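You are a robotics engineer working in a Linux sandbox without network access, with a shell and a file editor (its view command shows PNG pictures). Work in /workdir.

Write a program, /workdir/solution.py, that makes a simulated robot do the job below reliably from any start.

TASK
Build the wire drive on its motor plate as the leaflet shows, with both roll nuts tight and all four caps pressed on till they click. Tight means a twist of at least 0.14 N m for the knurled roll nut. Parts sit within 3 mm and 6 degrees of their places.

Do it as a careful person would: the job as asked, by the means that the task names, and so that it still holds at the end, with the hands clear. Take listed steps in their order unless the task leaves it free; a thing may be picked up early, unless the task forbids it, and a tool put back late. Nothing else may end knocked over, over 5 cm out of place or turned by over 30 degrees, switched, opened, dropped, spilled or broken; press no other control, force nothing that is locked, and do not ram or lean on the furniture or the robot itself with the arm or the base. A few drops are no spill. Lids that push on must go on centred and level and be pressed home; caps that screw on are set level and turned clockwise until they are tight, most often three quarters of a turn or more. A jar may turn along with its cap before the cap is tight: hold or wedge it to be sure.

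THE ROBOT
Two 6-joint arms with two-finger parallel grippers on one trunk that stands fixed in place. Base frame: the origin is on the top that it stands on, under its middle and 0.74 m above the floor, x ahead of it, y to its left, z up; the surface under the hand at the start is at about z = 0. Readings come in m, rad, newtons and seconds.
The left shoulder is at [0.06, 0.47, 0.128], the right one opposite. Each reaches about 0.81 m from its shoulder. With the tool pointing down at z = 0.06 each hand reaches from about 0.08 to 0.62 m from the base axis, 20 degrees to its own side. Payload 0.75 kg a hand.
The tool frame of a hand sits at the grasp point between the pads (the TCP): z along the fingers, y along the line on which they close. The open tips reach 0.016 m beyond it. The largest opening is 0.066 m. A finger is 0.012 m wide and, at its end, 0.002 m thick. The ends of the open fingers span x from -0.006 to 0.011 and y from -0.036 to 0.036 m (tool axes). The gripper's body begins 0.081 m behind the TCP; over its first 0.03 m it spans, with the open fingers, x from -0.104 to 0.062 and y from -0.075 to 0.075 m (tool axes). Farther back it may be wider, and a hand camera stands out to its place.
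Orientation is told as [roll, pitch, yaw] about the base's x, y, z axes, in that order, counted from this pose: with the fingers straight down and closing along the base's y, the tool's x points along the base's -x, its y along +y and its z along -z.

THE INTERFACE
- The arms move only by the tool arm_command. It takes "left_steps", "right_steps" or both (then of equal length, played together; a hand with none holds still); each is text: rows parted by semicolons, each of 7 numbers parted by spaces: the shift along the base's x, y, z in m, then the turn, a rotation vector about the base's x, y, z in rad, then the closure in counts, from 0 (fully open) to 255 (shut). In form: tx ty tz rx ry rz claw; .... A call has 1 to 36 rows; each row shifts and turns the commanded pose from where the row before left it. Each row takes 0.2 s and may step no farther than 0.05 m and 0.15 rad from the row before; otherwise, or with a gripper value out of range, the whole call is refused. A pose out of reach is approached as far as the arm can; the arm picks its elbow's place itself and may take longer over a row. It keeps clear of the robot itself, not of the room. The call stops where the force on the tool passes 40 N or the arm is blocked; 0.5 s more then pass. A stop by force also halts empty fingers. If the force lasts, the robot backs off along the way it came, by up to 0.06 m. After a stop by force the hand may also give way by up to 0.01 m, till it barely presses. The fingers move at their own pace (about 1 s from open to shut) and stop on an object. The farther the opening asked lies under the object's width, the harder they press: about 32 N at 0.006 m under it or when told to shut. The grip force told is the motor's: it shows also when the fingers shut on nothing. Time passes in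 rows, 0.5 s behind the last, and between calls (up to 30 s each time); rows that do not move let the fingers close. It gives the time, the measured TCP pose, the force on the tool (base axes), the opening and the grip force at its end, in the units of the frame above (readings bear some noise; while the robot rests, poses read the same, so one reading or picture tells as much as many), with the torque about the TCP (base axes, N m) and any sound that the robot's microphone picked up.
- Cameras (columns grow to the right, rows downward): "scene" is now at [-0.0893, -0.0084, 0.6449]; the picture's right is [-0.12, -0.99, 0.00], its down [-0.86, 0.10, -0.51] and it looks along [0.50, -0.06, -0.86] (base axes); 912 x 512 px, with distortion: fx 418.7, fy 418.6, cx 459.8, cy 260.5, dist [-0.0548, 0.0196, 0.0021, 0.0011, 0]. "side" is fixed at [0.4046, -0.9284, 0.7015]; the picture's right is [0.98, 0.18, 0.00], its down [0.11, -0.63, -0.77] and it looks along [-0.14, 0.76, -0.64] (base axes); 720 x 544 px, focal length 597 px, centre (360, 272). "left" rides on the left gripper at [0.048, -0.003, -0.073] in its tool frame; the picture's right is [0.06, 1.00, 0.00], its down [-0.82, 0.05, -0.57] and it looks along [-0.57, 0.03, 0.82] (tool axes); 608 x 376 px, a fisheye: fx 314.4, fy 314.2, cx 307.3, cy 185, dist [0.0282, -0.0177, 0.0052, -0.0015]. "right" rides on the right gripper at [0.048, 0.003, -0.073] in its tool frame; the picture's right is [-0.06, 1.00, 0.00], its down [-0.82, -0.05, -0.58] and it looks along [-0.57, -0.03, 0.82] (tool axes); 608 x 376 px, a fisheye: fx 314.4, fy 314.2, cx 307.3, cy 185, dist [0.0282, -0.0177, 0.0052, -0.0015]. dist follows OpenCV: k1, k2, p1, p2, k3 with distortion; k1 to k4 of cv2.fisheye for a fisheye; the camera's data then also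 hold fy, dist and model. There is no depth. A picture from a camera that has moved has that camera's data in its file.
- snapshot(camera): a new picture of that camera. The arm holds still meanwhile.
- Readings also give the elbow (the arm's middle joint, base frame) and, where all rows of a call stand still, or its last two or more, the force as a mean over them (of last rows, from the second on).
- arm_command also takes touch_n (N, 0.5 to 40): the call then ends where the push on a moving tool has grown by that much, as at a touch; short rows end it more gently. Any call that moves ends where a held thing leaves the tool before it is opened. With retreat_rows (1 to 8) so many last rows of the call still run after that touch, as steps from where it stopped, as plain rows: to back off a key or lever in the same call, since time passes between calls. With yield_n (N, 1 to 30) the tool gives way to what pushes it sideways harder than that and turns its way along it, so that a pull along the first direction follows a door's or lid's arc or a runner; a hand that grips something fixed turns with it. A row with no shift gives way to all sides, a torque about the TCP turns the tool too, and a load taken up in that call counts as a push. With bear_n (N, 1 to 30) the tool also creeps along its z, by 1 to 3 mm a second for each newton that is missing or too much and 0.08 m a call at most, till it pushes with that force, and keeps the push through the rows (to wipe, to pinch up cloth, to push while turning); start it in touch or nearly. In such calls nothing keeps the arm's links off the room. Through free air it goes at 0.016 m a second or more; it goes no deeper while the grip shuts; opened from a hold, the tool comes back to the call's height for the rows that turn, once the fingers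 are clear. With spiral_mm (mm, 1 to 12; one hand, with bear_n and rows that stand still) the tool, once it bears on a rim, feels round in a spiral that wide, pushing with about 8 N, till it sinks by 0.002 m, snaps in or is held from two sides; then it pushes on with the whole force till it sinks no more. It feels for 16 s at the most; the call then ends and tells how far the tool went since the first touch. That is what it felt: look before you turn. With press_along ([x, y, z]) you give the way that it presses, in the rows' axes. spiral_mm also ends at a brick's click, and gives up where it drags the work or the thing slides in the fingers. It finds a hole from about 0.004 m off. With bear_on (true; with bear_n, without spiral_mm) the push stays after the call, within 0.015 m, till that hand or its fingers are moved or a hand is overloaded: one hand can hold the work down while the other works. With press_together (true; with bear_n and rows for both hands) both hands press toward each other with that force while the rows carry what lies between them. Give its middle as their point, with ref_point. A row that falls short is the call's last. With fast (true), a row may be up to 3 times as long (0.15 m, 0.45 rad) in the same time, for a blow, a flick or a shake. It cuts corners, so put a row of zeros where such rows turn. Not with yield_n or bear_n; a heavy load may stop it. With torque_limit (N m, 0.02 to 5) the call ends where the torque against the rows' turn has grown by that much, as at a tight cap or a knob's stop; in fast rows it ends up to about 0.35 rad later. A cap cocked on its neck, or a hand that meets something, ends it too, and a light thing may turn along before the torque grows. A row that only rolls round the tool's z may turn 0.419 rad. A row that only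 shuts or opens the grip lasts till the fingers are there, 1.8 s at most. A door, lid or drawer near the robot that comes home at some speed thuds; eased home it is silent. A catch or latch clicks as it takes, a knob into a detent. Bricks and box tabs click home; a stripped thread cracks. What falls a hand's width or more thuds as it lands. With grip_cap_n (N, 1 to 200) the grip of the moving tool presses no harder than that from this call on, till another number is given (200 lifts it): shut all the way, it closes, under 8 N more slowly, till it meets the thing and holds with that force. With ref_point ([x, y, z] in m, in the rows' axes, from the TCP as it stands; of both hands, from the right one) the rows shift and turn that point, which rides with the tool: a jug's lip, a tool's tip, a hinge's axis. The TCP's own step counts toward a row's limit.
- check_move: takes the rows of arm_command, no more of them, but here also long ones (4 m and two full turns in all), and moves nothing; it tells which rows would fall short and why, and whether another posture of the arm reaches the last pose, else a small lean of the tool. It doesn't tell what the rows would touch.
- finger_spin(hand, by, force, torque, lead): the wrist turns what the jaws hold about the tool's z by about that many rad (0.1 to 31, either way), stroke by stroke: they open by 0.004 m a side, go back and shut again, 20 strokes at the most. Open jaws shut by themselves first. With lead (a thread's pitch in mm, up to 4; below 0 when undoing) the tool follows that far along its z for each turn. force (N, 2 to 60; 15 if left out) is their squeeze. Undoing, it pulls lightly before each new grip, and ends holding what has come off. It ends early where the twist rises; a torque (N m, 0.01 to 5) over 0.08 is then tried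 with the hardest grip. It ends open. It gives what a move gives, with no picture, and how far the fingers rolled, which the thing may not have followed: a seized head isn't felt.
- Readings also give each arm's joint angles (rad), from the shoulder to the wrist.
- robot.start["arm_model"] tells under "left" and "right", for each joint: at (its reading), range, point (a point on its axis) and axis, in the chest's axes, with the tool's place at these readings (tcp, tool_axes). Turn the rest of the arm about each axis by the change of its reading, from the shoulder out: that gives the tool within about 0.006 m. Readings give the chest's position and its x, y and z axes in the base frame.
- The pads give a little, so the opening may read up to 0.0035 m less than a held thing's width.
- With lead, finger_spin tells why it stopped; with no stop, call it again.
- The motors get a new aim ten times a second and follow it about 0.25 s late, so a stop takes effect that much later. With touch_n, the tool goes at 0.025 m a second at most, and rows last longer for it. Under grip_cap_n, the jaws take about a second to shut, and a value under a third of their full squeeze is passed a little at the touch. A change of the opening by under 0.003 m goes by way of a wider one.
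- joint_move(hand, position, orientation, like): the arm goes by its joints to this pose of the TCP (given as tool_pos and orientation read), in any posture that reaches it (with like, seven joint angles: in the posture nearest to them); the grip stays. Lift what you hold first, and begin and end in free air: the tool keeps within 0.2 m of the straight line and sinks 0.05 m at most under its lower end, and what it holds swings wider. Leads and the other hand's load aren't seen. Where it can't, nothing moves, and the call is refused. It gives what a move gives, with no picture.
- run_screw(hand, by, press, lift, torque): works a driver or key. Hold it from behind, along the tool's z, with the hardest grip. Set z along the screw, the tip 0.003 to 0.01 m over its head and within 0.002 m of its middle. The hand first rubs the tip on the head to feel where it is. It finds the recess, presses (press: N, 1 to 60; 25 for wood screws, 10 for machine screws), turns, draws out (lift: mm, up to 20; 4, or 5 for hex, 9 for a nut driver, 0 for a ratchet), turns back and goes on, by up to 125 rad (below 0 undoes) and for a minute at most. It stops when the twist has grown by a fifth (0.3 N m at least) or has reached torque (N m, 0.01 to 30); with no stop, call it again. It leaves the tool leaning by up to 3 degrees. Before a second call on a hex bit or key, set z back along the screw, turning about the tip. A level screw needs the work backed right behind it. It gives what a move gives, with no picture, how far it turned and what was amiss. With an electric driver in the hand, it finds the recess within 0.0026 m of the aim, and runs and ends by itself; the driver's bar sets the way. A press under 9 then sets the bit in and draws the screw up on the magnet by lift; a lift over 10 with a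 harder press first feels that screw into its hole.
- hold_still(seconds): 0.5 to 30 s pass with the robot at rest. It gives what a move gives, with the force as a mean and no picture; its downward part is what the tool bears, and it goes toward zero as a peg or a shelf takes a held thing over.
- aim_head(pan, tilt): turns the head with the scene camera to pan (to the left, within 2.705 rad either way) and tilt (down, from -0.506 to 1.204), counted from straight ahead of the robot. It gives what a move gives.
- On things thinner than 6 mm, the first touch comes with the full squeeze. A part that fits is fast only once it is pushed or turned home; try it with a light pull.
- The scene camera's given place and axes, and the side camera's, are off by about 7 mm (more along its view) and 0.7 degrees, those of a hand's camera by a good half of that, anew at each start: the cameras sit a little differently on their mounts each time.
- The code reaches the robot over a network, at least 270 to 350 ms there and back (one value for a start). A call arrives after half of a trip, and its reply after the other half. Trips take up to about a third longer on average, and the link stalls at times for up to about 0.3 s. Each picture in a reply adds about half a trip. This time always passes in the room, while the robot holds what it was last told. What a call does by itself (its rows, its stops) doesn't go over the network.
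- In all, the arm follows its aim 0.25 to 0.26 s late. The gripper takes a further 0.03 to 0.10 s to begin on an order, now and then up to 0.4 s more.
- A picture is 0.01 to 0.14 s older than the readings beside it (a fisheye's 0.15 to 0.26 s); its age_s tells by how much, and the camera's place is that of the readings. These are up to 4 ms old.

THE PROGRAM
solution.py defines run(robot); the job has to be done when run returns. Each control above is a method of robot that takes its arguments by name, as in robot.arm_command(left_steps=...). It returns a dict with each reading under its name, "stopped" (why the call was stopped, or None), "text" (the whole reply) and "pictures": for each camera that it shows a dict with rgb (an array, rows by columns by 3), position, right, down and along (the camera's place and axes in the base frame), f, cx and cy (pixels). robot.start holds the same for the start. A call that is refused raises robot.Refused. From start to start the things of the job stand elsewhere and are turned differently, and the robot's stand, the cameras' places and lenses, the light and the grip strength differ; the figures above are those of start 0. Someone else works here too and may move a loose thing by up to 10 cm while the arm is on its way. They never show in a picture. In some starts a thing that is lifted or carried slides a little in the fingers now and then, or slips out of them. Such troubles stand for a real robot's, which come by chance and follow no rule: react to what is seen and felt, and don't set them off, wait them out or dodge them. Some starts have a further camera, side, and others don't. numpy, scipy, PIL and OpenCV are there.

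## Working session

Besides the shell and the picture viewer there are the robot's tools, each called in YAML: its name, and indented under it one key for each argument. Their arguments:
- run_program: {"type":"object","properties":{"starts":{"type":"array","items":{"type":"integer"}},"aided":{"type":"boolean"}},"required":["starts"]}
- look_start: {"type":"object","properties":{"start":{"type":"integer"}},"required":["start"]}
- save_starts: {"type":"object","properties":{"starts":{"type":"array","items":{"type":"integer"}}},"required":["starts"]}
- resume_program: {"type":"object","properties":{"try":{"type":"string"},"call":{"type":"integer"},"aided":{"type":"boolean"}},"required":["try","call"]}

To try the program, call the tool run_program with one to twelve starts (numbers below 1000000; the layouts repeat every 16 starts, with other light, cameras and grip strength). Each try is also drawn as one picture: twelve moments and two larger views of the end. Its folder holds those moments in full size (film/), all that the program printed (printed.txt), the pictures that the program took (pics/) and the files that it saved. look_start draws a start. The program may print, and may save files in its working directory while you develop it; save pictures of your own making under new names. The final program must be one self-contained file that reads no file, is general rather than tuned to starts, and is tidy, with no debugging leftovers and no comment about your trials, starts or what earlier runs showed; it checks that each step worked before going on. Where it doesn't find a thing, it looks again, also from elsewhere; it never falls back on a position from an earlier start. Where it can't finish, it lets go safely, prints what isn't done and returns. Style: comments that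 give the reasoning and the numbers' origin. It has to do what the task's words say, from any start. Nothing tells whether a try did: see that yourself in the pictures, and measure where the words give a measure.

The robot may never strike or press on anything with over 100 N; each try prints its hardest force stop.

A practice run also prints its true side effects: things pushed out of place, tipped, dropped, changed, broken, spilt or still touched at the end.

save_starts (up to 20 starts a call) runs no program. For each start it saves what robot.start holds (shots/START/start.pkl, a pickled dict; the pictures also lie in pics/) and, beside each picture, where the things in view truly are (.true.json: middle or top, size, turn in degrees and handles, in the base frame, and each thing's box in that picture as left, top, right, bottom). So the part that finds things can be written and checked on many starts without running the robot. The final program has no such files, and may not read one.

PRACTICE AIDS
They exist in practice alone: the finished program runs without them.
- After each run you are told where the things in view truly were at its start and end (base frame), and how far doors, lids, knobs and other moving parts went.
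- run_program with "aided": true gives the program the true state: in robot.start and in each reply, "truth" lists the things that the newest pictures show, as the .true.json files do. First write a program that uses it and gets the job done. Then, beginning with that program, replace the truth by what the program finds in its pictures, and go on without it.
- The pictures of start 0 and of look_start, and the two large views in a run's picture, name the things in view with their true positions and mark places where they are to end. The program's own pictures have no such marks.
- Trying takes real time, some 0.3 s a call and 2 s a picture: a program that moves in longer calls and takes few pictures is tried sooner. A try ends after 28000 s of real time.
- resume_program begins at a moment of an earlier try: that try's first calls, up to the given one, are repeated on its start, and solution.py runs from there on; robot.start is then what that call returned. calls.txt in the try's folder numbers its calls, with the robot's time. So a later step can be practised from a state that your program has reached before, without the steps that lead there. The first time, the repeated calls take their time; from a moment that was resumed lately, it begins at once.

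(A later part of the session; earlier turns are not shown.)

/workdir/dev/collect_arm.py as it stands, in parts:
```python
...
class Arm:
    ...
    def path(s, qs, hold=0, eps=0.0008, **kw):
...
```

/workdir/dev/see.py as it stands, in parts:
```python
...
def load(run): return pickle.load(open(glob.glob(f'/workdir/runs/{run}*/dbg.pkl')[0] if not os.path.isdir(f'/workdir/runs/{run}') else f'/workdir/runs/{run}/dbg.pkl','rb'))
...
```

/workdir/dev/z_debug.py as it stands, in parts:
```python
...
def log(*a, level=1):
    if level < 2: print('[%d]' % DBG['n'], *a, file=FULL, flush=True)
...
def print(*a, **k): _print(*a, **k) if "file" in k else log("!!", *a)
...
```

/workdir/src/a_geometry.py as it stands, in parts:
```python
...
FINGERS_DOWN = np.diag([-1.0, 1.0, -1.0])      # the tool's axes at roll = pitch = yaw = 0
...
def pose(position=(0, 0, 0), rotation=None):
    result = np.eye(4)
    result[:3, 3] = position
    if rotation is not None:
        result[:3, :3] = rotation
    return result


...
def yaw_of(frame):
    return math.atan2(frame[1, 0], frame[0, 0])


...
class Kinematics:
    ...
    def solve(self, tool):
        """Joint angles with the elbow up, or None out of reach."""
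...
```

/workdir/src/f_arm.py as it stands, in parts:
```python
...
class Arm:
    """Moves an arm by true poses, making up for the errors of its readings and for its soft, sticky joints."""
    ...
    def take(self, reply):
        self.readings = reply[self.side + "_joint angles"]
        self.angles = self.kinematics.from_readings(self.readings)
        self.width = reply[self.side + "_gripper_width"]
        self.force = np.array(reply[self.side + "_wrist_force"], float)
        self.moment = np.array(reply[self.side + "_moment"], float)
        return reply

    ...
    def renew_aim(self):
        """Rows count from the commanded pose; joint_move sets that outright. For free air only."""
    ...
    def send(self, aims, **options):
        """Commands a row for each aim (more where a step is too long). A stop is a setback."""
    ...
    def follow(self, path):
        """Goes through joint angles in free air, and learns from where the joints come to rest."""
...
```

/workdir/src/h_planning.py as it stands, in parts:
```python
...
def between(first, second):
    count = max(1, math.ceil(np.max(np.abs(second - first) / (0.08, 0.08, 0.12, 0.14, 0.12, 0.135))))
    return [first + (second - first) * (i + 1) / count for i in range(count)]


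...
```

```bash
cd /workdir; cat src/j_job.py dev/z_debug.py dev/build.py dev/see.py dev/plot.py dev/data.py
```

```text
from i_finding import *


# ----------------------------------------------------------------------------------------------
# The job
# ----------------------------------------------------------------------------------------------

def level(frame, height):
    return pose((*frame[:2, 3], height), rot_z(yaw_of(frame)))


class Job:
    def __init__(self, robot):
        self.robot = robot
        self.arms = [Arm(robot, side) for side in ("left", "right")]
        self.calibration = Calibration(self.arms)
        self.bench = Bench(self.arms)

    # -- Getting about ---------------------------------------------------------------------------

    @staticmethod
    def rest_pose(arm):
        return pose(arm.kinematics.shoulder * (1, 1, 0) + (0.24, 0, 0.24), FINGERS_DOWN)

    def travel(self, arm, goal, part=None, held=None):
        """Goes to a pose in free air, once the other arm is out of the way."""
        room = self.bench.room(but=part if held is not None else None)
        for other in self.arms:
            if other is not arm and abs(other.angles[0]) > 0.3:
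                self.drive(other, room, self.rest_pose(other))
        self.drive(arm, room, goal, None if held is None else (part.kind.shape, held))

    @staticmethod
    def drive(arm, room, goal, load=None):
        if not arm.aim_is_exact:
            rise = climb(arm, arm.tool, 0.17)
            if rise:
                arm.follow(rise)
            arm.renew_aim()
        arm.follow(route(arm, room, goal, load))

    # -- Getting to know the bench ---------------------------------------------------------------

    def head_picture(self, pan, tilt):
        self.robot.aim_head(pan=pan, tilt=tilt)
        return Picture(self.robot.snapshot(camera="scene")["pictures"]["scene"])

    def find_fixtures(self):
        for arm in self.arms:
            # Nothing is known yet, so each hand is first drawn in at its height and only then swung aside.
            arm.renew_aim()
            rest = arm.angles_for(self.rest_pose(arm))
            drawn_in = np.r_[arm.angles[0], rest[1:5], arm.angles[5]]
            arm.follow(between(arm.angles, drawn_in) + between(drawn_in, rest))
        for pan, tilt in ((0, 0.95), (0.4, 0.95), (-0.4, 0.95), (0, 1.2)):
            picture = self.head_picture(pan, tilt)
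            fit = find_plate(picture)
            log("plate", round(fit.score, 2), np.round((picture.told @ fit.frame)[:3, 3], 3))  # dev
            if fit.score > 0.55:
                self.bench.plate = Thing(None, level(picture.told @ fit.frame, PLATE_HEIGHT))
                self.bench.leaflet = find_leaflet(picture, self.bench.plate.frame @ inverse(fit.frame),
                                                  self.bench.plate.frame)
                return
        raise Setback("the motor plate is not in sight")

    def sight_fingers(self, view):
        arm = view.arm
        prior = sure(0.004, 0.004, 0.004, 0.006, 0.006, 0.006)
        fit = fit_edges(view.picture, [(FINGER, at) for at in finger_poses(view.width)], inverse(arm.mount), prior,
                        view.fingers([FINGER_ROOT]), search=30, creases=0, widths=(12, 8, 4, 2))
        fit = fit_edges(view.picture, [(FINGER, at) for at in finger_poses(view.width)], fit.frame, prior,
                        [(FINGER_ROOT, fit.frame @ at) for at in finger_poses(view.width)], creases=0,
                        centre=inverse(arm.mount))
        show("fingers", view, fit)  # dev
        if fit.score > 0.7:
            self.calibration.add(arm, view.angles, None, fit, 0.06)
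        return fit.score > 0.7

    def sight_plate(self, view, others=()):
        plate = self.bench.plate
        known = sum(arm is view.arm and thing is plate for arm, _, thing, _, _ in self.calibration.sightings)
        others = view.fingers() + list(others)
        if known >= 3:
            expected, prior = view.expect(plate.frame, 0.002, 0.002, 0.002, 0.01, 0.01, 0.01)
            fit = fit_edges(view.picture, self.bench.assembly(), expected, prior, others, search=10)
        else:
            # The wrist may be rolled by several degrees, which no shift of the outline makes up for.
            expected, prior = view.expect(plate.frame, 0.012, 0.012, 0.004, 0.01, 0.01, 0.02)
            fit = Fit(expected)
            for turn in (0, -0.06, 0.06, -0.12, 0.12, -0.18, 0.18):
                if fit.score < 0.6:
                    rough = fit_edges(view.picture, self.bench.assembly(), expected @ pose(rotation=rot_z(turn)), prior,
                                      others, search=80, widths=(6, 4))
                    fine = fit_edges(view.picture, self.bench.assembly(), rough.frame, prior, others, search=8,
                                     widths=(5, 3, 1.2))
                    fit = max(fit, fine, key=lambda option: option.score)
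        show("plate", view, fit, expected)  # dev
        if fit.score > 0.52 and fit.count > 150:
            self.calibration.add(view.arm, view.angles, plate, fit, 0.1)
            return True
        return False

    def viewpoint(self, arm, target, yaw, lean, distance):
        """A pose from which the hand looks at a point; it leans out further where the arm falls short."""
        outward = target - arm.kinematics.shoulder
        heading = rot_z(math.atan2(outward[1], outward[0]))
        room = self.bench.room()
        for more in np.r_[0, 10, -10, 20, -20, 30, 40, 50, 60] * DEG:
            turn = heading @ rot_y(lean[0] - more) @ rot_x(lean[1]) @ rot_z(yaw) @ FINGERS_DOWN
            sight_line = apply(arm.mount, unit([0, -0.25, 1]) * distance)      # just past the fingertips
            tool = pose(target - turn @ sight_line, turn)
            if arm.angles_for(tool, 0.2) is not None and min(room.gaps(tool, arm.OPEN)) > 0.028 and tool[2, 3] > 0.07:
                return tool
        return None

    def calibrate(self, arm):
        """Looks at the own fingers and then at the plate from several sides."""
        sightings = 0
        for number, (yaw, pitch, roll) in enumerate(np.array(
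                [(0, 0, 0), (-60, 0, 15), (-130, 0, 0), (-20, -25, -15), (60, 5, -15), (130, -10, 10), (20, 20, 0)]) * DEG):
            tool = self.viewpoint(arm, apply(self.bench.plate.frame, (0.015, 0, 0)), yaw, (pitch, roll), 0.215)
            if tool is None:
                continue
            arm.opening = (66, 66, 45, 66, 55, 35, 66)[number] * MM
            self.travel(arm, tool)
            view = View(arm)
            self.sight_fingers(view)
            sightings += self.sight_plate(view)
        log("calibrated", arm.side, sightings, np.round(arm.errors * 1000), np.round(np.sqrt(np.diag(arm.doubt)) * 1000, 1), np.round(self.bench.plate.frame[:3, 3], 4))  # dev
        if sightings < 3:
            raise Setback("the %s hand's camera doesn't make out the plate" % arm.side)

    # -- Taking a part up ------------------------------------------------------------------------

    def sight_part(self, view, part, doubt):
        """Fits a part on the table that is thought to lie within about `doubt` of its place."""
        expected, prior = view.expect(part.frame, doubt, doubt, 0.002, 0.01, 0.01, 0.1)
        reach = int(np.clip(2.5 * doubt * view.picture.focal[0] / np.linalg.norm(expected[:3, 3]), 6, 70))
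        others = view.fingers() + view.seen(self.bench.bodies(but=part))
        turns = [0] if doubt < 0.005 or not part.kind.period else np.array([0, -1, 1]) * min(0.12, part.kind.period / 3)
        fit = max((fit_edges(view.picture, [(part.kind.shape, np.eye(4))], expected @ pose(rotation=rot_z(turn)), prior,
                             others, search=reach, widths=(4, 2.5, 1.2)) for turn in turns), key=lambda fit: fit.score)
        show(part.kind.name, view, fit, expected)  # dev
        if fit.score < 0.42:
            return False
        part.frame = level(view.camera @ fit.frame, 0.0)
        self.calibration.add(view.arm, view.angles, part, fit, 0.7 * part.kind.shape.radius)
        return True

    def pick(self, part, plan):
        """Takes the part up and gives its pose in the tool's axes."""
        arm, grasp = plan.arm, plan.grasp
        arm.opening = arm.OPEN
        tool = part.frame @ grasp.frame
        self.travel(arm, arm.tool_at(climb(arm, tool, tool[2, 3] + 0.065)[-1]))
        if not self.sight_part(View(arm), part, 0.012):
            self.bench.loose.remove(part)
            raise Setback("the %s is no longer where it was" % part.kind.name)
        arm.opening = max(grasp.grip.width + PICK_SLACK, 0.036)
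        arm.follow(eased(arm.angles, arm.line(shifted(part.frame @ grasp.frame, 0.03 * UP), 0.02, least=2)
                         + arm.line(part.frame @ grasp.frame, 0.01, shifted(part.frame @ grasp.frame, 0.03 * UP), 3)))
        if not self.sight_part(View(arm), part, 0.002):
            self.bench.loose.remove(part)
            raise Setback("the %s is not between the fingers" % part.kind.name)
        arm.trim(part.frame @ grasp.frame, FINGERTIP, 0.7 * MM)
        held = inverse(arm.tool) @ part.frame
        arm.set_opening(0.0)
        log("  gripped", round(arm.width * 1000, 1), "off", np.round(step_between(part.frame @ grasp.frame, arm.tool) * 1000, 1), arm.force)  # dev
        if not -4.5 * MM < arm.width - grasp.grip.width < 2.5 * MM:
            arm.set_opening(grasp.grip.width + PICK_SLACK)
            raise Setback("the fingers didn't close on the " + part.kind.name)
        held[1, 3] -= apply(held, grasp.grip.point)[1]         # the fingers have centred it
        arm.go(shifted(arm.tool, 0.03 * UP))
        return self.sight_held(View(arm), part, held)

    def sight_held(self, view, part, held):
        """The held part's pose in the tool's axes, fitted near `held`."""
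        expected = inverse(view.arm.mount) @ held
        fit = fit_edges(view.picture, [(part.kind.shape, np.eye(4))], expected,
                        sure(0.001, 0.001, 0.0002, 0.004, 0.004, 0.05),
                        view.fingers() + view.seen(self.bench.bodies(but=part)), search=8)
        show("held " + part.kind.name, view, fit, expected)  # dev
        return view.arm.mount @ fit.frame if fit.score > 0.42 else held

    def set_down(self, part, plan, held):
        arm = plan.arm
        tool = plan.goal @ inverse(held)
        self.travel(arm, shifted(tool, 0.025 * UP), part, held)
        path = arm.line(shifted(tool, -1 * MM * UP), 5 * MM)
        arm.send(arm.aims_along(path + path[-1:], [0] * len(path) + [2.0]))
        part_now = Thing(part.kind, level(arm.tool @ held, 0.0))
        self.bench.loose[self.bench.loose.index(part)] = part_now
        log("  set down", np.round((arm.tool @ held)[:3, 3] * 1000, 1))  # dev
        arm.set_opening(plan.grasp.grip.width + PICK_SLACK)
        arm.go(shifted(arm.tool, 0.03 * UP))

    # -- Fitting it ------------------------------------------------------------------------------

    def insert(self, part, plan, held, seat):
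        arm, kind = plan.arm, part.kind

        def tool_for(height):
            return shifted(self.bench.plate.frame @ seat @ inverse(held), height * UP)

        def report(tag, heard=""):  # dev
            log("  ", tag, np.round(step_between(level(self.bench.plate.frame @ seat, seat[2, 3] + PLATE_HEIGHT) @ pose(rotation=seat[:3, :3].T), arm.tool @ held @ pose(rotation=seat[:3, :3].T)) * 1000, 1), arm.force, arm.moment, round(arm.width * 1000, 1), extras(heard))  # dev

        self.travel(arm, tool_for(kind.lead + HOVER), part, held)
        view = View(arm)
        held = self.sight_held(view, part, held)
        self.sight_plate(view, [(kind.shape, inverse(arm.mount) @ held)])
        arm.go(tool_for(kind.lead + 4 * MM), 6 * MM)
        arm.trim(tool_for(0), held[:3, 3])
        report("over")  # dev
        View(arm)  # dev
        path = arm.line(tool_for(0), 3 * MM)
        report("down", arm.send(arm.aims_along(path)))
        for push in (4, 8) + ((14, 20, 26) if kind in (PIVOT_CAP, ROLL_CAP) else ()):
            report("push %d" % push, arm.send(arm.aims_along(path[-1:] * 2, push)))
        View(arm)  # dev
        if kind is NUT:
            arm.send(arm.aims_along([arm.angles], 3))
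            reply = arm.take(self.robot.finger_spin(hand=arm.side, by=20, force=25, torque=0.22, lead=1.5))
            report("spin", reply["text"])  # dev
            arm.lose_aim()
            arm.opening = plan.grasp.grip.width + RELEASE_SLACK
        arm.send(arm.aims_along([arm.angles]))
        arm.set_opening(plan.grasp.grip.width + RELEASE_SLACK)
        report("open")  # dev
        self.bench.loose.remove(part)
        self.bench.fitted.append((kind, seat))
        arm.go(shifted(arm.tool, 0.028 * UP))
        arm.set_opening(arm.OPEN)
        View(arm)  # dev
        tell_truth(self, kind, seat)  # dev

    def bring(self, kind, seat):
        for _ in range(5):
            try:
                part = aided_find(self, kind, seat)
                plan = plan_carry(self.arms, self.bench.room(but=part), part, self.bench.plate.frame @ seat)
                log(kind.name, np.round(part.frame[:2, 3], 3), plan.arm.side, "cost %.1f" % plan.cost, "lean %.0f" % (plan.grasp.lean / DEG), "final" if plan.final else np.round(plan.goal[:2, 3], 3), clock())  # dev
                turned_seat = inverse(self.bench.plate.frame) @ plan.goal
                held = self.pick(part, plan)
                if plan.final:
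                    return self.insert(part, plan, held, turned_seat)
                self.set_down(part, plan, held)
            except Setback as setback:
                print("Setback:", setback)

    def run(self):
        self.find_fixtures()
        for arm in self.arms:
            self.calibrate(arm)
        aided_survey(self)
        for number, (kind, seat) in enumerate(STEPS):
            if kind is GEAR:
                seat = seat @ pose(rotation=rot_z(-math.copysign(3.5 * DEG, seat[1, 3])))
            if number in ONLY:
                self.bring(kind, seat)


def run(robot):
    Job(robot).run()

# ---- development only ----
import time, pickle, os, traceback
np.set_printoptions(suppress=True, linewidth=200)
T0 = time.time(); DBG = dict(servo=[], truth=[], n=0, t=0, shots=[], tape=[], last=[])
FULL = open('full.txt', 'w')
def log(*a, level=1):
    if level < 2: print('[%d]' % DBG['n'], *a, file=FULL, flush=True)
def clock(): return 't=%.0f real=%.0f cpu=%.0f' % (DBG['t'], time.time() - T0, time.process_time())
def extras(text): return ' | '.join(x for x in text.split('\n') if x and not x.startswith(('stops so far', 'left_', 'right_', 'chest', 'head', 't:', 'left joints', 'right joints')))
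def show(tag, view, fit, expected=None):
    log('    see', tag, '%.2f' % fit.score, fit.count, '' if expected is None else np.round(step_between(expected, fit.frame) * 1000, 1))
    if hasattr(fit, 'outline'):
        DBG['shots'].append(dict(tag=tag, n=view.picture.n, score=fit.score, px=view.picture.project(apply(fit.frame, fit.outline.points)).astype('f2' if 0 else 'f4'), found=fit.found > 0.4))
_pinit = Picture.__init__
def _pi(self, data): _pinit(self, data); self.n = DBG['n']
Picture.__init__ = _pi
class Tap:
    def __init__(s, robot):
        s._r = robot; s.start = robot.start; s.Refused = robot.Refused; s.note('start', {}, robot.start)
    def note(s, name, kw, r):
        DBG['t'] = r.get('t', DBG['t'])
        if r.get('pictures') and r.get('truth'):
            tr = r['truth']; tr = tr['things'] if isinstance(tr, dict) else tr; DBG['last'] = tr
            for t in tr:
                if 'centre' in t: DBG['truth'] = [u for u in DBG['truth'] if not (u['name'] == t['name'] and np.linalg.norm(np.subtract(u['centre'], t['centre'])) < 0.015)] + [t]
        c = dict(r); c['pictures'] = {k: {a: b for a, b in v.items() if a != 'rgb'} for k, v in (r.get('pictures') or {}).items()}
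        DBG['tape'].append((name, kw, c))
    def __getattr__(s, name):
        f = getattr(s._r, name)
        def call(**kw):
            DBG['n'] += 1
            try: r = f(**kw)
            except s.Refused as e:
                DBG['tape'].append((name, kw, str(e))); raise
            s.note(name, kw, r)
            if name != 'snapshot' and extras(r['text']): log('      ~', name, extras(r['text']))
            return r
        return call
TRUE = {'motor pinion': [(PINION, 0)], 'drive gear': [(GEAR, 0)], 'grooved feed roll': [(FEED_ROLL, 0)], 'knurled roll nut': [(NUT, 0)], 'outlet guide': [(OUTLET_GUIDE, 3)], 'middle guide': [(MIDDLE_GUIDE, 3)], 'inlet guide': [(INLET_GUIDE, 1)],
        'pressure arm': [(YELLOW_ARM, 1), (ORANGE_ARM, 1)], 'pivot cap': [(PIVOT_CAP, 0)], 'smooth pressure roll': [(PRESSURE_ROLL, 0)], 'roll cap': [(ROLL_CAP, 0)], 'spring tensioner': [(TENSIONER, 1)]}
def true_frame(t, kind):
    k = dict(TRUE[t['name']])[kind]
    return pose([*t['centre'][:2], t['foot_top_z'][0]], rot_z((t['yaw'] + 90 * k) * DEG)) @ pose([*-kind.shape.centre[:2], 0])
def aided_update(job):
    for t in DBG['truth']:
        if t['name'] in TRUE and t['foot_top_z'][0] < 0.002 and t['tilt'] < 5:
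            kind = TRUE[t['name']][-1 if t['centre'][1] > job.bench.plate.frame[1, 3] else 0][0]; F = true_frame(t, kind)
            have = sum(p.kind is kind for p in job.bench.loose) + sum(k is kind for k, _ in job.bench.fitted)
            if have < sum(k is kind for k, _ in STEPS) and all(np.linalg.norm(p.frame[:3, 3] - F[:3, 3]) > 0.02 for p in job.bench.loose): job.bench.loose.append(Thing(kind, F))
def aided_survey(job):
    for pan in (0.8, -0.8): job.head_picture(pan, 1.0)
    aided_update(job); log('known', len(job.bench.loose), clock())
def aided_find(job, kind, seat):
    if not any(p.kind is kind for p in job.bench.loose):
        DBG['truth'] = [t for t in DBG['last'] if 'centre' in t]; aided_survey(job)
    c = [p for p in job.bench.loose if p.kind is kind]
    if not c: raise Setback('no ' + kind.name)
    return max(c, key=lambda p: p.frame[1, 3] * np.sign(seat[1, 3]))
def tell_truth(job, kind, seat):
    S = job.bench.plate.frame @ seat
    for t in DBG['last']:
        if kind in dict(TRUE.get(t['name'], [])) and np.linalg.norm(true_frame(t, kind)[:3, 3] - S[:3, 3]) < 0.035:
            F = true_frame(t, kind); log('   TRUE', t['centre'], t['foot_top_z'], 'yaw', t['yaw'], 'tilt', t['tilt'], 'off', np.round((F - S)[:3, 3] * 1000))
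_print = print
def print(*a, **k): _print(*a, **k) if "file" in k else log("!!", *a)
_run = run
def run(robot):
    try: _run(Tap(robot))
    except Exception: traceback.print_exc(); log(traceback.format_exc())
    log("end", clock()); _print(clock())
    pickle.dump(dict(servo=DBG['servo'], shots=DBG['shots'], tape=DBG['tape']), open('dbg.pkl', 'wb'))
"""build.py [final] [python statements appended to a dev build]"""
import sys, glob, re
final = sys.argv[1:2] == ['final']
out = ''
for f in sorted(glob.glob('/workdir/src/[a-z]_*.py')):
    s = re.sub(r'^from [a-z]_\w+ import \*\n', '', open(f).read())
    if final: s = ''.join(l for l in s.splitlines(True) if not l.rstrip().endswith('# dev'))
    out += s
if not final: out += open('/workdir/dev/z_debug.py').read() + '\n'.join(sys.argv[1:]) + '\n'
open('/workdir/solution.py', 'w').write(out); compile(out, 'solution.py', 'exec'); print(len(out.splitlines()), 'lines')
"""see.py RUN n1 n2 ... [full] [raw] [cols=N] [k=1.5] -> tmp/a.png"""
from data import *
import plot
def load(run): return pickle.load(open(glob.glob(f'/workdir/runs/{run}*/dbg.pkl')[0] if not os.path.isdir(f'/workdir/runs/{run}') else f'/workdir/runs/{run}/dbg.pkl','rb'))
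def picfile(run,n): return glob.glob(f'/workdir/runs/{run}/pics/{n:03d}_*.png')[0]
if __name__=='__main__':
    args=sys.argv[1:]; opt=dict(a.split('=') for a in args if '=' in a); full='full' in args; k=float(opt.get('k',1 if full else 1.6)); ims=[]
    for a in args:
        if '_start' in a: run=a; D=load(run); continue
        if not a.isdigit(): continue
        n=int(a); f=picfile(run,n); im=cv2.resize(gam(cv2.imread(f)),None,fx=k,fy=k,interpolation=cv2.INTER_CUBIC); tags=[]
        for s in D['shots']:
            if s['n']==n:
                tags.append('%s %.2f'%(s['tag'][-10:],s['score']))
                if 'raw' in args or (s['tag']=='plate' and 'plate' not in args): continue
                for p,ok in zip(s['px'],s['found']): cv2.circle(im,tuple(int(v) for v in np.rint(((p+0.5)*k-0.5)*16)),9,(0,255,0) if ok else (255,0,255),-1,cv2.LINE_AA,4)
        if 'scene' not in f and 'side' not in f:
            if not full: im=im[0:int(230*k),int(187*k):int(427*k)]
            im=np.ascontiguousarray(im[::-1,::-1])
        cv2.putText(im,'%d %s'%(n,' '.join(tags[:3])),(3,13),0,0.42,(0,255,255)); ims.append(im)
    plot.grid(ims,int(opt.get('cols',3 if full else 4)),'/workdir/tmp/a.png')
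import cv2, numpy as np
COL=[(200,0,0),(0,140,0),(0,0,220),(0,140,220),(160,0,160),(140,140,0),(90,90,90)]
def panel(series, w=600, h=260, title='', xs=None, line=True):
    im=np.full((h,w,3),255,np.uint8)
    series=[np.asarray(s,float) for s in series]
    if xs is None: xs=[np.arange(len(s)) for s in series]
    lo=min(np.nanmin(s) for s in series); hi=max(np.nanmax(s) for s in series)+1e-9
    x0=min(np.min(x) for x in xs); x1=max(np.max(x) for x in xs)+1e-9
    Y=lambda v:h-20-(v-lo)/(hi-lo)*(h-40); X=lambda v:50+(v-x0)/(x1-x0)*(w-60)
    def ticks(a,b):
        st=10**np.floor(np.log10((b-a)/4)); st*= 5 if (b-a)/st>20 else 2 if (b-a)/st>8 else 1
        return np.arange(np.ceil(a/st)*st,b,st)
    for v in ticks(lo,hi):
        cv2.line(im,(50,int(Y(v))),(w,int(Y(v))),(225,225,225)); cv2.putText(im,'%.3g'%round(v,6),(2,int(Y(v))+4),0,0.38,(0,0,0))
    for v in ticks(x0,x1):
        cv2.line(im,(int(X(v)),20),(int(X(v)),h-20),(225,225,225)); cv2.putText(im,'%.3g'%round(v,6),(int(X(v))-8,h-5),0,0.38,(0,0,0))
    for k,(s,x) in enumerate(zip(series,xs)):
        p=np.c_[X(np.asarray(x)),Y(s)]; p=p[np.isfinite(p).all(1)].astype(np.int32)
        if line: cv2.polylines(im,[p],False,COL[k%7],1,cv2.LINE_AA)
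        for q in p: cv2.circle(im,tuple(map(int,q)),2,COL[k%7],-1)
    cv2.putText(im,title,(55,13),0,0.45,(0,0,0)); return im
def grid(ims, n, path=None):
    h=max(i.shape[0] for i in ims); w=max(i.shape[1] for i in ims)
    ims=[cv2.copyMakeBorder(i,0,h-i.shape[0],0,w-i.shape[1],cv2.BORDER_CONSTANT) for i in ims]
    ims=list(ims)+[np.zeros_like(ims[0])]*(-len(ims)%n)
    g=np.vstack([np.hstack(ims[i:i+n]) for i in range(0,len(ims),n)])
    if path: cv2.imwrite(path,g)
    return g
import sys, pickle, glob, json, os
sys.path.insert(0,'/workdir/src'); sys.path.insert(0,'/workdir/dev')
import numpy as np, cv2
np.set_printoptions(precision=3,suppress=True,linewidth=200)
def pics(run):
    L=[l for l in pickle.load(open(f'/workdir/runs/{run}/log.pkl','rb')) if l['kind']=='pic']
    fs=sorted([f for f in glob.glob(f'/workdir/runs/{run}/pics/*.png') if not os.path.basename(f).startswith('000_')],key=lambda f:int(os.path.basename(f).split('_')[0]))
    assert len(fs)==len(L),(len(fs),len(L))
    for l,f in zip(L,fs): l['file']=f
    return L
def rgb(l): return cv2.imread(l['file'])[...,::-1].copy()
def picdata(l): return dict(l['data'],rgb=rgb(l))
def gam(i): return np.clip(255*(i/255.)**0.75*1.1,0,255).astype('uint8')
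```

```bash
cd /workdir; ls runs/008_start2/pics | head -30; head -30 runs/008_start2/calls.txt; tail -3 runs/008_start2/calls.txt; python3 - <<'E'
import pickle
D=pickle.load(open('/workdir/runs/008_start2/dbg.pkl','rb'))
print([ (i,t[0]) for i,t in enumerate(D['tape'][:30])], len(D['tape']))
print([ (i,list(t[2]['pictures'])) for i,t in enumerate(D['tape'][:30]) if isinstance(t[2],dict) and t[2]['pictures']])
E
```

```text
000_left.json
000_left.png
000_right.json
000_right.png
000_scene.json
000_scene.png
000_side.json
000_side.png
007_scene.json
007_scene.png
010_left.json
010_left.png
012_left.json
012_left.png
015_left.json
015_left.png
018_left.json
018_left.png
021_left.json
021_left.png
023_left.json
023_left.png
026_left.json
026_left.png
030_right.json
030_right.png
033_right.json
033_right.png
035_right.json
035_right.png
1 1.0 s joint_move
2 3.5 s arm_command
3 4.5 s joint_move
4 6.2 s arm_command
5 7.9 s aim_head
6 8.3 s snapshot
7 14.7 s arm_command
8 15.0 s snapshot
9 18.6 s arm_command
10 18.9 s snapshot
11 22.9 s arm_command
12 23.4 s snapshot
13 29.9 s arm_command
14 30.3 s snapshot
15 35.2 s arm_command
16 35.6 s snapshot
17 39.5 s arm_command
18 39.9 s snapshot
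19 44.9 s arm_command
20 45.3 s snapshot
21 49.9 s arm_command
22 54.0 s arm_command
23 54.5 s snapshot
24 59.1 s arm_command
25 59.5 s snapshot
26 63.6 s arm_command
27 64.0 s snapshot
28 71.1 s arm_command
29 71.4 s snapshot
30 76.0 s arm_command
579 1064.1 s arm_command
580 1065.7 s arm_command
581 1066.2 s snapshot
[(0, 'start'), (1, 'joint_move'), (2, 'arm_command'), (3, 'joint_move'), (4, 'arm_command'), (5, 'aim_head'), (6, 'snapshot'), (7, 'arm_command'), (8, 'snapshot'), (9, 'arm_command'), (10, 'snapshot'), (11, 'arm_command'), (12, 'snapshot'), (13, 'arm_command'), (14, 'snapshot'), (15, 'arm_command'), (16, 'snapshot'), (17, 'arm_command'), (18, 'snapshot'), (19, 'arm_command'), (20, 'snapshot'), (21, 'arm_command'), (22, 'arm_command'), (23, 'snapshot'), (24, 'arm_command'), (25, 'snapshot'), (26, 'arm_command'), (27, 'snapshot'), (28, 'arm_command'), (29, 'snapshot')] 582
[(0, ['scene', 'right', 'left', 'side']), (6, ['scene']), (8, ['left']), (10, ['left']), (12, ['left']), (14, ['left']), (16, ['left']), (18, ['left']), (20, ['left']), (23, ['right']), (25, ['right']), (27, ['right']), (29, ['right'])]
```

```bash
cd /workdir; python3 - <<'E'
s=open('dev/see.py').read()
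s=s.replace("def picfile(run,n): return glob.glob(f'/workdir/runs/{run}/pics/{n:03d}_*.png')[0]",
'''import functools
load=functools.lru_cache(None)(load)
@functools.lru_cache(None)
def picfiles(run):
    fs=sorted([f for f in glob.glob(f'/workdir/runs/{run}/pics/*.png') if not os.path.basename(f).startswith('000_')],key=lambda f:int(os.path.basename(f).split('_')[0]))
    ns=[i for i,t in enumerate(load(run)['tape']) if t[0]=='snapshot']
    return dict(zip(ns,fs[len(fs)-len(ns):]))
def picfile(run,n): return picfiles(run)[n]''')
open('dev/see.py','w').write(s)
E
cd dev; python3 see.py 008_start2 91 95 97 128 135 139 008_start3 183 187 202 206 211 217 && echo ok
```

```text
Traceback (most recent call last):
  File "/workdir/dev/see.py", line 18, in <module>
    n=int(a); f=picfile(run,n); im=cv2.resize(gam(cv2.imread(f)),None,fx=k,fy=k,interpolation=cv2.INTER_CUBIC); tags=[]
                ~~~~~~~^^^^^^^
  File "/workdir/dev/see.py", line 12, in picfile
    def picfile(run,n): return picfiles(run)[n]
                               ~~~~~~~~~~~~~^^^
KeyError: 211
```

```bash
cd /workdir/dev; sed -n '/^\[17[0-9]\]/,/^\[23[0-9]\]/p' ../runs/008_start3/full.txt | cut -c1-220; python3 see.py 008_start2 91 95 97 128 135 139 008_start3 183 187 202 206 && echo ok
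```

```text
[170]     see feed roll 0.72 131 [ 0.4  0.5 -1.4 -2.4 -3.3  7.2]
[174]   gripped 38.5 off [-0.6  2.3  2.6 -5.2  1.5  2.1] [-1.   7.6  1.5]
[176]     see held feed roll 0.75 131 [  0.   -0.2  -0.    0.   -1.9 -47.9]
[178]     see held feed roll 0.60 133 [ 0.5 -0.  -0.   0.2  0.5 -9.9]
[178]     see plate 0.66 1680 [-0.3  0.2  0.6  1.2 -1.7 -0.3]
[182]    over [ 1.  -1.  18.2 -2.3  0.1 -1.8] [ 1.6 -0.1 -0.5] [-0.23 -0.18 -0.01] 38.5 
[184]    down [  2.5  -3.5  10.  -21.6 -10.6  -4.3] [ 2.4 -4.9 17.6] [ 0.41  0.31 -0.07] 38.7 
[185]    push 4 [  2.4  -3.3   9.3 -22.6 -10.9  -0.3] [ 1.5 -1.9 18.3] [ 0.29  0.2  -0.09] 38.6 
[186]    push 8 [  2.8  -2.7   8.2 -21.5  -8.4   5.2] [ 1.9 -2.2 20.9] [0.06 0.21 0.02] 38.7 
[189]    open [  2.3  -4.    7.8 -23.4  -9.1   3.2] [-1.2  2.9  0.6] [0.22 0.17 0.02] 47.4 
[192]    TRUE [0.259, 0.036, 0.097] [0.08, 0.115] yaw 151.0 tilt 31 off [10. -3. -2.]
[192] roll nut [0.216 0.252] left cost 2.2 lean 0 final t=356 real=290 cpu=20
[194]     see roll nut 0.82 54 [-4.7  2.5 -1.3 -1.3  0.2  8.7]
[196]     see roll nut 0.73 54 [ 0.4  0.  -0.5 -0.2  0.1  7. ]
[200]   gripped 26.0 off [-1.1 -0.3  4.5 -2.4  2.9 -9.4] [-4.1  2.8 11.8]
[202]     see held roll nut 0.45 55 [-0.1  0.3 -0.   0.  -0.  -2.6]
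[204]     see held roll nut 0.46 54 [ 0.1 -0.3 -0.   0.1 -0.   0.8]
[204]     see plate 0.60 955 [-0.2  0.3 -0.1  4.9  0.7 -0.7]
[205]    over [ 0.3  0.2  5.   7.5 -0.5  1.8] [  9.2 -25.3   2.8] [0.22 0.15 0.  ] 26.0 
[207]    down [ 0.   1.   4.4  6.6 -0.8  1.7] [  6.3 -18.6   5.8] [ 0.34  0.12 -0.02] 26.0 
[208]    push 4 [-0.1  0.3  4.3 -3.3 -0.2  2.5] [ 2.  -5.7 19. ] [0.52 0.04 0.01] 26.0 
[209]    push 8 [-0.1  0.3  2.4  0.5  1.2  1.6] [-6.5 16.  14.1] [-0.08 -0.09  0.03] 26.0 
[212]       ~ finger_spin fingers rolled: 2.67 | strokes: 5 | stopped: the arm has no room for the strokes
[212]    spin [    0.3    -2.      0.7     6.8    57.  -2982.6] [  5.  -12.3   2.1] [0.21 0.23 0.01] 25.4 fingers rolled: 2.67 | strokes: 5 | stopped: the arm has no room for the strokes
[214]    open [   -2.     -3.1     0.4     8.8    56.  -2987.6] [  3.5 -10.    3. ] [ 0.18  0.23 -0.05] 32.4 
[218] known 10 t=425 real=347 cpu=20
[222] known 10 t=431 real=353 cpu=20
[226] known 10 t=436 real=358 cpu=21
[230] known 10 t=442 real=365 cpu=21
ok
```

View /workdir/tmp/a.png

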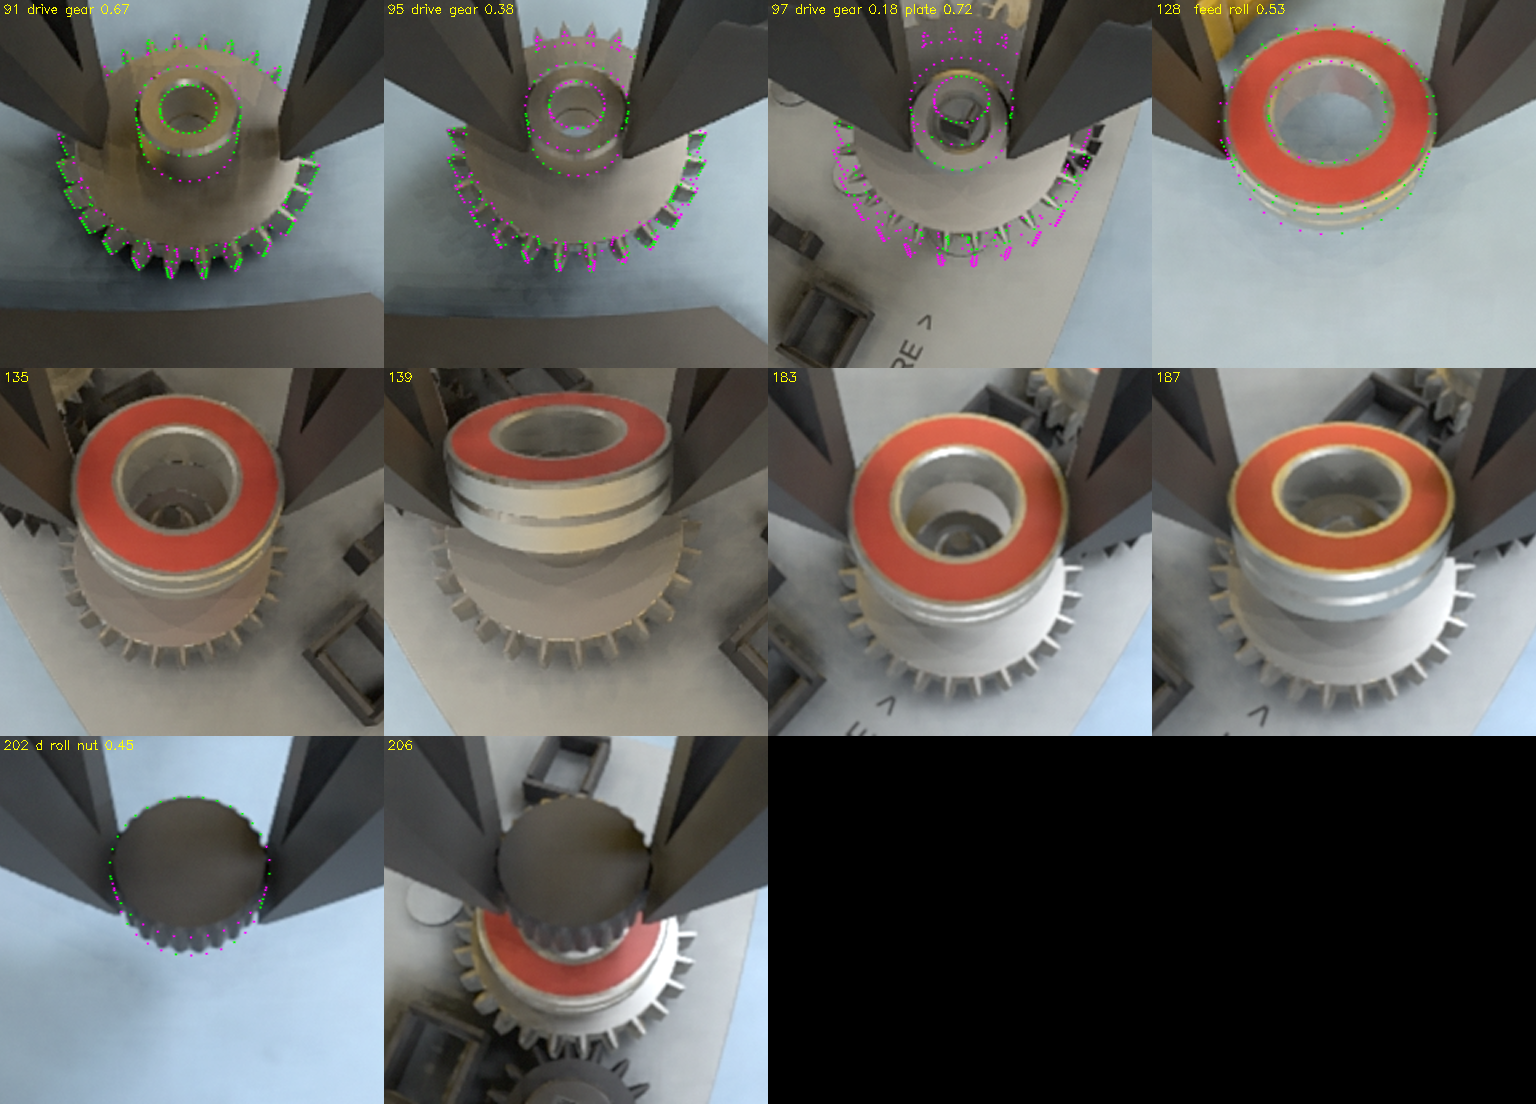

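```bash
cd /workdir; cat dev/x_servo.py; cat dev/servo5.py; grep -h -B3 -A6 "left the tool" runs/008_start*/full.txt | grep -v "see " | cut -c1-200 | head -60
```

```text
def _run(robot):
    a=Arm(robot,'left'); a.renew_aim(); K=a.kinematics
    q=K.solve(pose((0.42,0.3,0.2),FINGERS_DOWN)); a.follow(between(a.angles,q)); a.send(a.aims_along([a.angles]))
    def series(tag,d,n=14,rows=1,jm=False,**kw):
        o=[]
        for i in range(n):
            aim=a.aim+np.array(d)/1000
            if jm:
                tool=K.tool(aim); turn=tool[:3,:3]@FINGERS_DOWN; t=DBG['t']
                a.take(robot.joint_move(hand='left',position=tool[:3,3].tolist(),orientation=[math.atan2(turn[2,1],turn[2,2]),-math.asin(turn[2,0]),yaw_of(turn)],like=a.readings)); a.aim=aim
            else: t=DBG['t']; a.send([aim]*rows,**kw)
            o.append((a.angles-a.aim)*1000)
        log(tag,'dt %.1f'%(DBG['t']-t))
        for j in (0,1,4,5): log('   j%d'%j,' '.join('%3.0f'%v for v in np.array(o)[:,j]))
    series('zero',[0]*6,6)
    series('roll+10',[0,0,0,0,0,10])
    series('roll+40',[0,0,0,0,0,40])
    series('waist+1',[1,0,0,0,0,0])
    series('waist+10',[10,0,0,0,0,0])
    series('waist+10 4 rows',[10,0,0,0,0,0],rows=4)
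    series('pitch+2',[0,0,0,0,2,0])
    series('all -10',[-10,10,10,0,-10,-10])
    series('all -10 touch',[-10,-10,-10,0,10,-10],touch_n=39)
    series('all jm',[-10,10,10,0,-10,-10],jm=True)
    series('small jm',[-1,1,1,0,-1,-1],jm=True)
from servo import *
np.set_printoptions(precision=2)
def cam(d): return Picture(dict(d,rgb=np.zeros((2,2,3)))).told
for run in ('008_start3','008_start0'):
    R=load(run); D=pickle.load(open(f'/workdir/runs/{run}/dbg.pkl','rb')); st=D['tape'][0][2]
    for s in ('left','right'):
        o=[]
        for r in R:
            i=r['n']+r['calls']; k=r['k']
            if r['side']==s and i<len(D['tape']) and D['tape'][i][0]=='snapshot' and D['tape'][i][1]['camera']==s:
                X=inverse(k.tool(k.from_readings(st[s+'_joint angles'])))@cam(st['pictures'][s])
                o.append(step_between(k.tool(r['q']),cam(D['tape'][i][2]['pictures'][s])@inverse(X))*1000)
        o=np.array(o); print(run,s,o.mean(0),o.std(0),np.median(np.abs(o-np.median(o,0)),0)*1.48)
print(D['tape'][8][2]['pictures']['left']['position'].tolist(),D['tape'][8][2]['pictures']['left']['right'].tolist())
print(o[:12])
[353]   gripped 16.8 off [  1.4   2.2   0.3 -11.4   4.6  14.6] [-0.4  0.7  0.7]
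[356]       ~ arm_command stopped in row 7 (left hand): the held thing left the tool; the commanded pose is now the measured one
[356] orange pressure arm [0.401 0.011] left cost 5.6 lean -20 [ 0.08 -0.15] t=692 real=536 cpu=25
[366]   gripped 16.8 off [ 0.3 -0.6  1.   4.4  6.1  4.7] [-10.7   8.8   0.7]
[370]   set down [  79.9 -150.7   -2.1]
--
[379]   gripped 16.3 off [ 0.1 -0.2  1.1  1.   5.8 -0.9] [ 0.6 -0.3 -0.5]
[382]       ~ arm_command stopped in row 8 (right hand): the held thing left the tool; the commanded pose is now the measured one
[382] orange pressure arm [ 0.084 -0.155] right cost 1.0 lean 0 final t=749 real=577 cpu=27
[389] known 6 t=759 real=586 cpu=27
[389] pivot cap [0.274 0.233] left cost 5.6 lean 0 [0.125 0.045] t=759 real=587 cpu=28
--
[96]   gripped 19.0 off [-0.3 -0.7 -0.6 -7.8 -3.8  0.2] [-3.1  3.1 -0.3]
[99]       ~ arm_command stopped in row 1 (left hand): the held thing left the tool; the commanded pose is now the measured one
[99] drive gear [0.346 0.157] left cost 0.7 lean 0 final t=197 real=153 cpu=13
[107]   gripped 19.1 off [-0.  -0.1  0.8 -3.3 -4.  -4.2] [ 0.8  0.5 -0.8]
--
[132]   gripped 38.7 off [ 0.  -0.1 -2.9  6.3  3.6 41.5] [1.3 6.  0.4]
[135]       ~ arm_command heard: thud | stopped in row 11 (right hand): the held thing left the tool; the commanded pose is now the measured one
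[135] feed roll [ 0.132 -0.045] right cost 2.8 lean 0 final t=260 real=204 cpu=17
[138] feed roll [0.48  0.481] left cost 3.1 lean 0 final t=266 real=208 cpu=17
[144]   gripped 39.0 off [-0.5 -0.7  2.8  1.3 -1.3 -4. ] [-9.3  0.5  0. ]
--
[476]   gripped 14.8 off [-1.2  2.6 -0.9 -5.8  0.2 13.9] [-0.6 -2.5  0.1]
[477]       ~ arm_command stopped in row 5 (right hand): the held thing left the tool; the commanded pose is now the measured one
[477] spring tensioner [ 0.124 -0.306] right cost 5.5 lean 10 final t=854 real=697 cpu=35
[486]   gripped 14.8 off [  0.    0.   -0.6   3.8  -4.6 -13.7] [ 0.8  2.4 -0.7]
```

```bash
cd /workdir; cat > dev/x_servo2.py <<'E'
def _run(robot):
    a=Arm(robot,'left'); a.renew_aim(); K=a.kinematics; rng=np.random.default_rng(1)
    def jm(aim):
        tool=K.tool(aim); turn=tool[:3,:3]@FINGERS_DOWN
        a.take(robot.joint_move(hand='left',position=tool[:3,3].tolist(),orientation=[math.atan2(turn[2,1],turn[2,2]),-math.asin(turn[2,0]),yaw_of(turn)],like=a.readings)); a.aim=aim
    W=np.array([0,0,0,0,0,0.04])
    def series(tag,d,n=14,mode='plain'):
        o=[]; t=DBG['t']
        for i in range(n):
            aim=a.aim+np.array(d)/1000
            if mode=='jm': jm(aim)
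            elif mode=='wig': a.send([aim-W,aim])
            elif mode=='wig2': a.send([(aim+a.aim)/2+W,aim,aim-W,aim])
            else: a.send([aim])
            o.append((a.angles-a.aim)*1000)
        log(tag,mode,'dt %.1f'%((DBG['t']-t)/n))
        for j in range(6): log('   j%d'%j,' '.join('%3.0f'%v for v in np.array(o)[:,j]))
    q=K.solve(pose((0.45,0.2,0.26),FINGERS_DOWN)); a.follow(between(a.angles,q)); a.renew_aim()
    for mode in ('wig','wig2','jm'):
        series('wrist+1',[0,0,0,1,1,0],mode=mode)
        series('wrist-1',[0,0,0,-1,-1,0],mode=mode)
        series('waist+1',[1,0,0,0,0,0],mode=mode)
        series('waist-1',[-1,0,0,0,0,0],mode=mode)
        series('down',[0,3,3,0,-6,0],mode=mode)
        a.send([a.aim-np.array([0,3,3,0,-6,0])*0.014])
    q=K.solve(pose((0.25,0.65,0.1),FINGERS_DOWN)); a.follow(between(a.angles,np.r_[q[0],a.angles[1:]])); a.follow(between(a.angles,q))
    for z in (0.08,0.06,0.05,0.04,0.035,0.03,0.025,0.02):
        try: jm(K.solve(pose((0.25,0.65,z),FINGERS_DOWN))); log('z',z,a.tool[2,3],a.force)
        except robot.Refused as e: log('z',z,e)
E
python3 dev/build.py "$(cat dev/x_servo2.py)"
```

```text
1582 lines
```

run_program:
  starts: [3]
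  aided: true

```text
start 3: the program ran to its end; ended at 295 s after 226 calls; force stops 0; side effects: none; picture: runs/010_start3/film.png
truly, at the start (base frame, m): motor pinion middle [0.129, 0.27, 0.012], turned 59.0 degrees; inlet guide middle [0.272, 0.199, 0.015], turned 85.0 degrees; middle guide middle [0.516, -0.351, 0.015], turned 158.0 degrees; outlet guide middle [0.304, -0.331, 0.015], turned 40.0 degrees; drive gear middle [0.351, 0.158, 0.011], turned -48.0 degrees; grooved feed roll middle [0.48, 0.481, 0.006], turned 61.0 degrees; pressure arm middle [0.406, 0.268, 0.015], turned 94.0 degrees; smooth pressure roll middle [0.182, 0.378, 0.006], turned 75.0 degrees; spring tensioner middle [0.319, 0.443, 0.011], turned 0.0 degrees; drive gear middle [0.402, -0.112, 0.011], turned -37.0 degrees; grooved feed roll middle [0.139, -0.045, 0.006], turned 46.0 degrees; pressure arm middle [0.434, -0.27, 0.015], turned -30.0 degrees; smooth pressure roll middle [0.417, 0.039, 0.006], turned 121.0 degrees; spring tensioner middle [0.13, -0.306, 0.011], turned 174.0 degrees; knurled roll nut middle [0.216, 0.252, 0.008], turned 29.0 degrees; pivot cap middle [0.444, 0.387, 0.007], turned -63.0 degrees
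truly, at the end (base frame, m): motor pinion middle [0.129, 0.27, 0.012], turned 59.0 degrees; inlet guide middle [0.272, 0.199, 0.015], turned 85.0 degrees; middle guide middle [0.516, -0.351, 0.015], turned 158.0 degrees; outlet guide middle [0.304, -0.331, 0.015], turned 40.0 degrees; drive gear middle [0.351, 0.158, 0.011], turned -48.0 degrees; grooved feed roll middle [0.48, 0.481, 0.006], turned 61.0 degrees; pressure arm middle [0.406, 0.268, 0.015], turned 94.0 degrees; smooth pressure roll middle [0.182, 0.378, 0.006], turned 75.0 degrees; spring tensioner middle [0.319, 0.443, 0.011], turned 0.0 degrees; drive gear middle [0.402, -0.112, 0.011], turned -37.0 degrees; grooved feed roll middle [0.139, -0.045, 0.006], turned 46.0 degrees; pressure arm middle [0.434, -0.27, 0.015], turned -30.0 degrees; smooth pressure roll middle [0.417, 0.039, 0.006], turned 121.0 degrees; spring tensioner middle [0.13, -0.306, 0.011], turned 174.0 degrees; knurled roll nut middle [0.216, 0.252, 0.008], turned 29.0 degrees; pivot cap middle [0.444, 0.387, 0.007], turned -63.0 degrees
t=295 real=132 cpu=1
```

```bash
cd /workdir; grep -v "j5\|~" runs/010_start3/full.txt | sed 's/^\[[0-9]*\]//' | awk '/wrist/{m="j[34]"} /waist/{m="j0"} /down/{m="j[124]"} {if ($1 !~ /^j[0-9]/ || $1 ~ m) print}'
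```

```text
 wrist+1 wig dt 1.2
    j3  -0   1  -0   2   0  -1   1   0  -1   2   2   3  -0   1
    j4   1   4  -4  -4   2   3  -1  -2   4   1  -9  -3  -7   2
 wrist-1 wig dt 1.2
    j3  -0   1   1   2   1   4   3   2   3   1   2  -2  -0   1
    j4  -7  -6  -5  -4  -3  -2   6   1   2   0   1   2   1   4
 waist+1 wig dt 1.2
    j0  -3  -4  -5  -2  -1  -2  -2  -3  -2  -3  -2  -3  -2  -2
 waist-1 wig dt 1.2
    j0  -1   0   1   2   3   3   4   3   2   3   2   3   4   2
 down wig dt 1.2
    j1  13  13  12  11   8   5   2   2   6   3   7  10  15  12
    j2   5  -2   4   8  16  23  24  17  14  15   8   2  -1   8
    j4   3   7  -1   0  -6 -12 -10  -6   2  -2   0  -1   5  -3
 wrist+1 wig2 dt 1.6
    j3  -1   1  -0   2   1   2   1  -2  -3  -2   1  -0  -1  -2
    j4  -9   2   8  10   8   5   7  -2   2   1  12   4   1   2
 wrist-1 wig2 dt 1.6
    j3  -1  -0   1   2   3   2   3  -1   1   1  -3   1  -1   0
    j4   3   4   9  10   7   5  11   5   1   2   4   5  -1  -3
 waist+1 wig2 dt 1.6
    j0  -1  -2  -3   0  -1  -2  -2  -3  -2  -1  -0  -1  -2   0
 waist-1 wig2 dt 1.6
    j0   1   0   1   1  -0   1   2   1  -0   1   1   2   3   2
 down wig2 dt 1.6
    j1  13  10   9   6   6   8   9  11   8  16  14  11  10  12
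    j2   8   7   6  17  12   9   4  12  11  -6   3   0   4  -1
    j4   0   4  -1  -5  -1   0   1  -4  -1   8   2   4   3   9
 wrist+1 jm dt 1.0
    j3  -1  -2  -3  -4   0  -1  -2  -3  -4  -2  -3  -4  -5  -6
    j4   1  -3  -4  -5  -5  -6  -7  -8  -9  -1  -2  -3  -4  -5
 wrist-1 jm dt 1.0
    j3  -5  -4  -3  -2  -1   0   1   2   3   4   5   4   5   6
    j4  -4  -3   0   1   4   5   6   7   8   9  10   4   3   4
 waist+1 jm dt 1.0
    j0  -3  -4  -5  -6  -5  -6  -5  -6  -5  -3  -4  -5  -6  -5
 waist-1 jm dt 1.0
    j0  -4  -1  -0   1   2   1   2   3   2   3   4   5   4   5
 down jm dt 1.0
    j1  15  12   9   9   6   8   5   8   6   7   7   8   7   9
    j2   5   4   2   1   2   0  -1   0   0  -3  -2   0  -1  -1
    j4   3   6   5   7   4   5   6   5   6   6   7   8   5   6
 z 0.08 0.08008615174057668 [ 0.2 -0.2  4.6]
 z 0.06 0.05981957607866348 [ 0.5 -0.5  4.3]
 z 0.05 0.0496918589582023 [-0.4  0.3  4.8]
 z 0.04 0.04017333239592691 [1.1 0.3 3.9]
 z 0.035 0.03491674598842162 [1.2 0.  5.2]
 z 0.03 0.029909083689584143 [1.  0.4 5.6]
 z 0.025 0.025228671012407416 [1.2 0.6 4.8]
 z 0.02 0.019535510502212416 [0.8 0.1 4.6]
 end t=295 real=132 cpu=1
```

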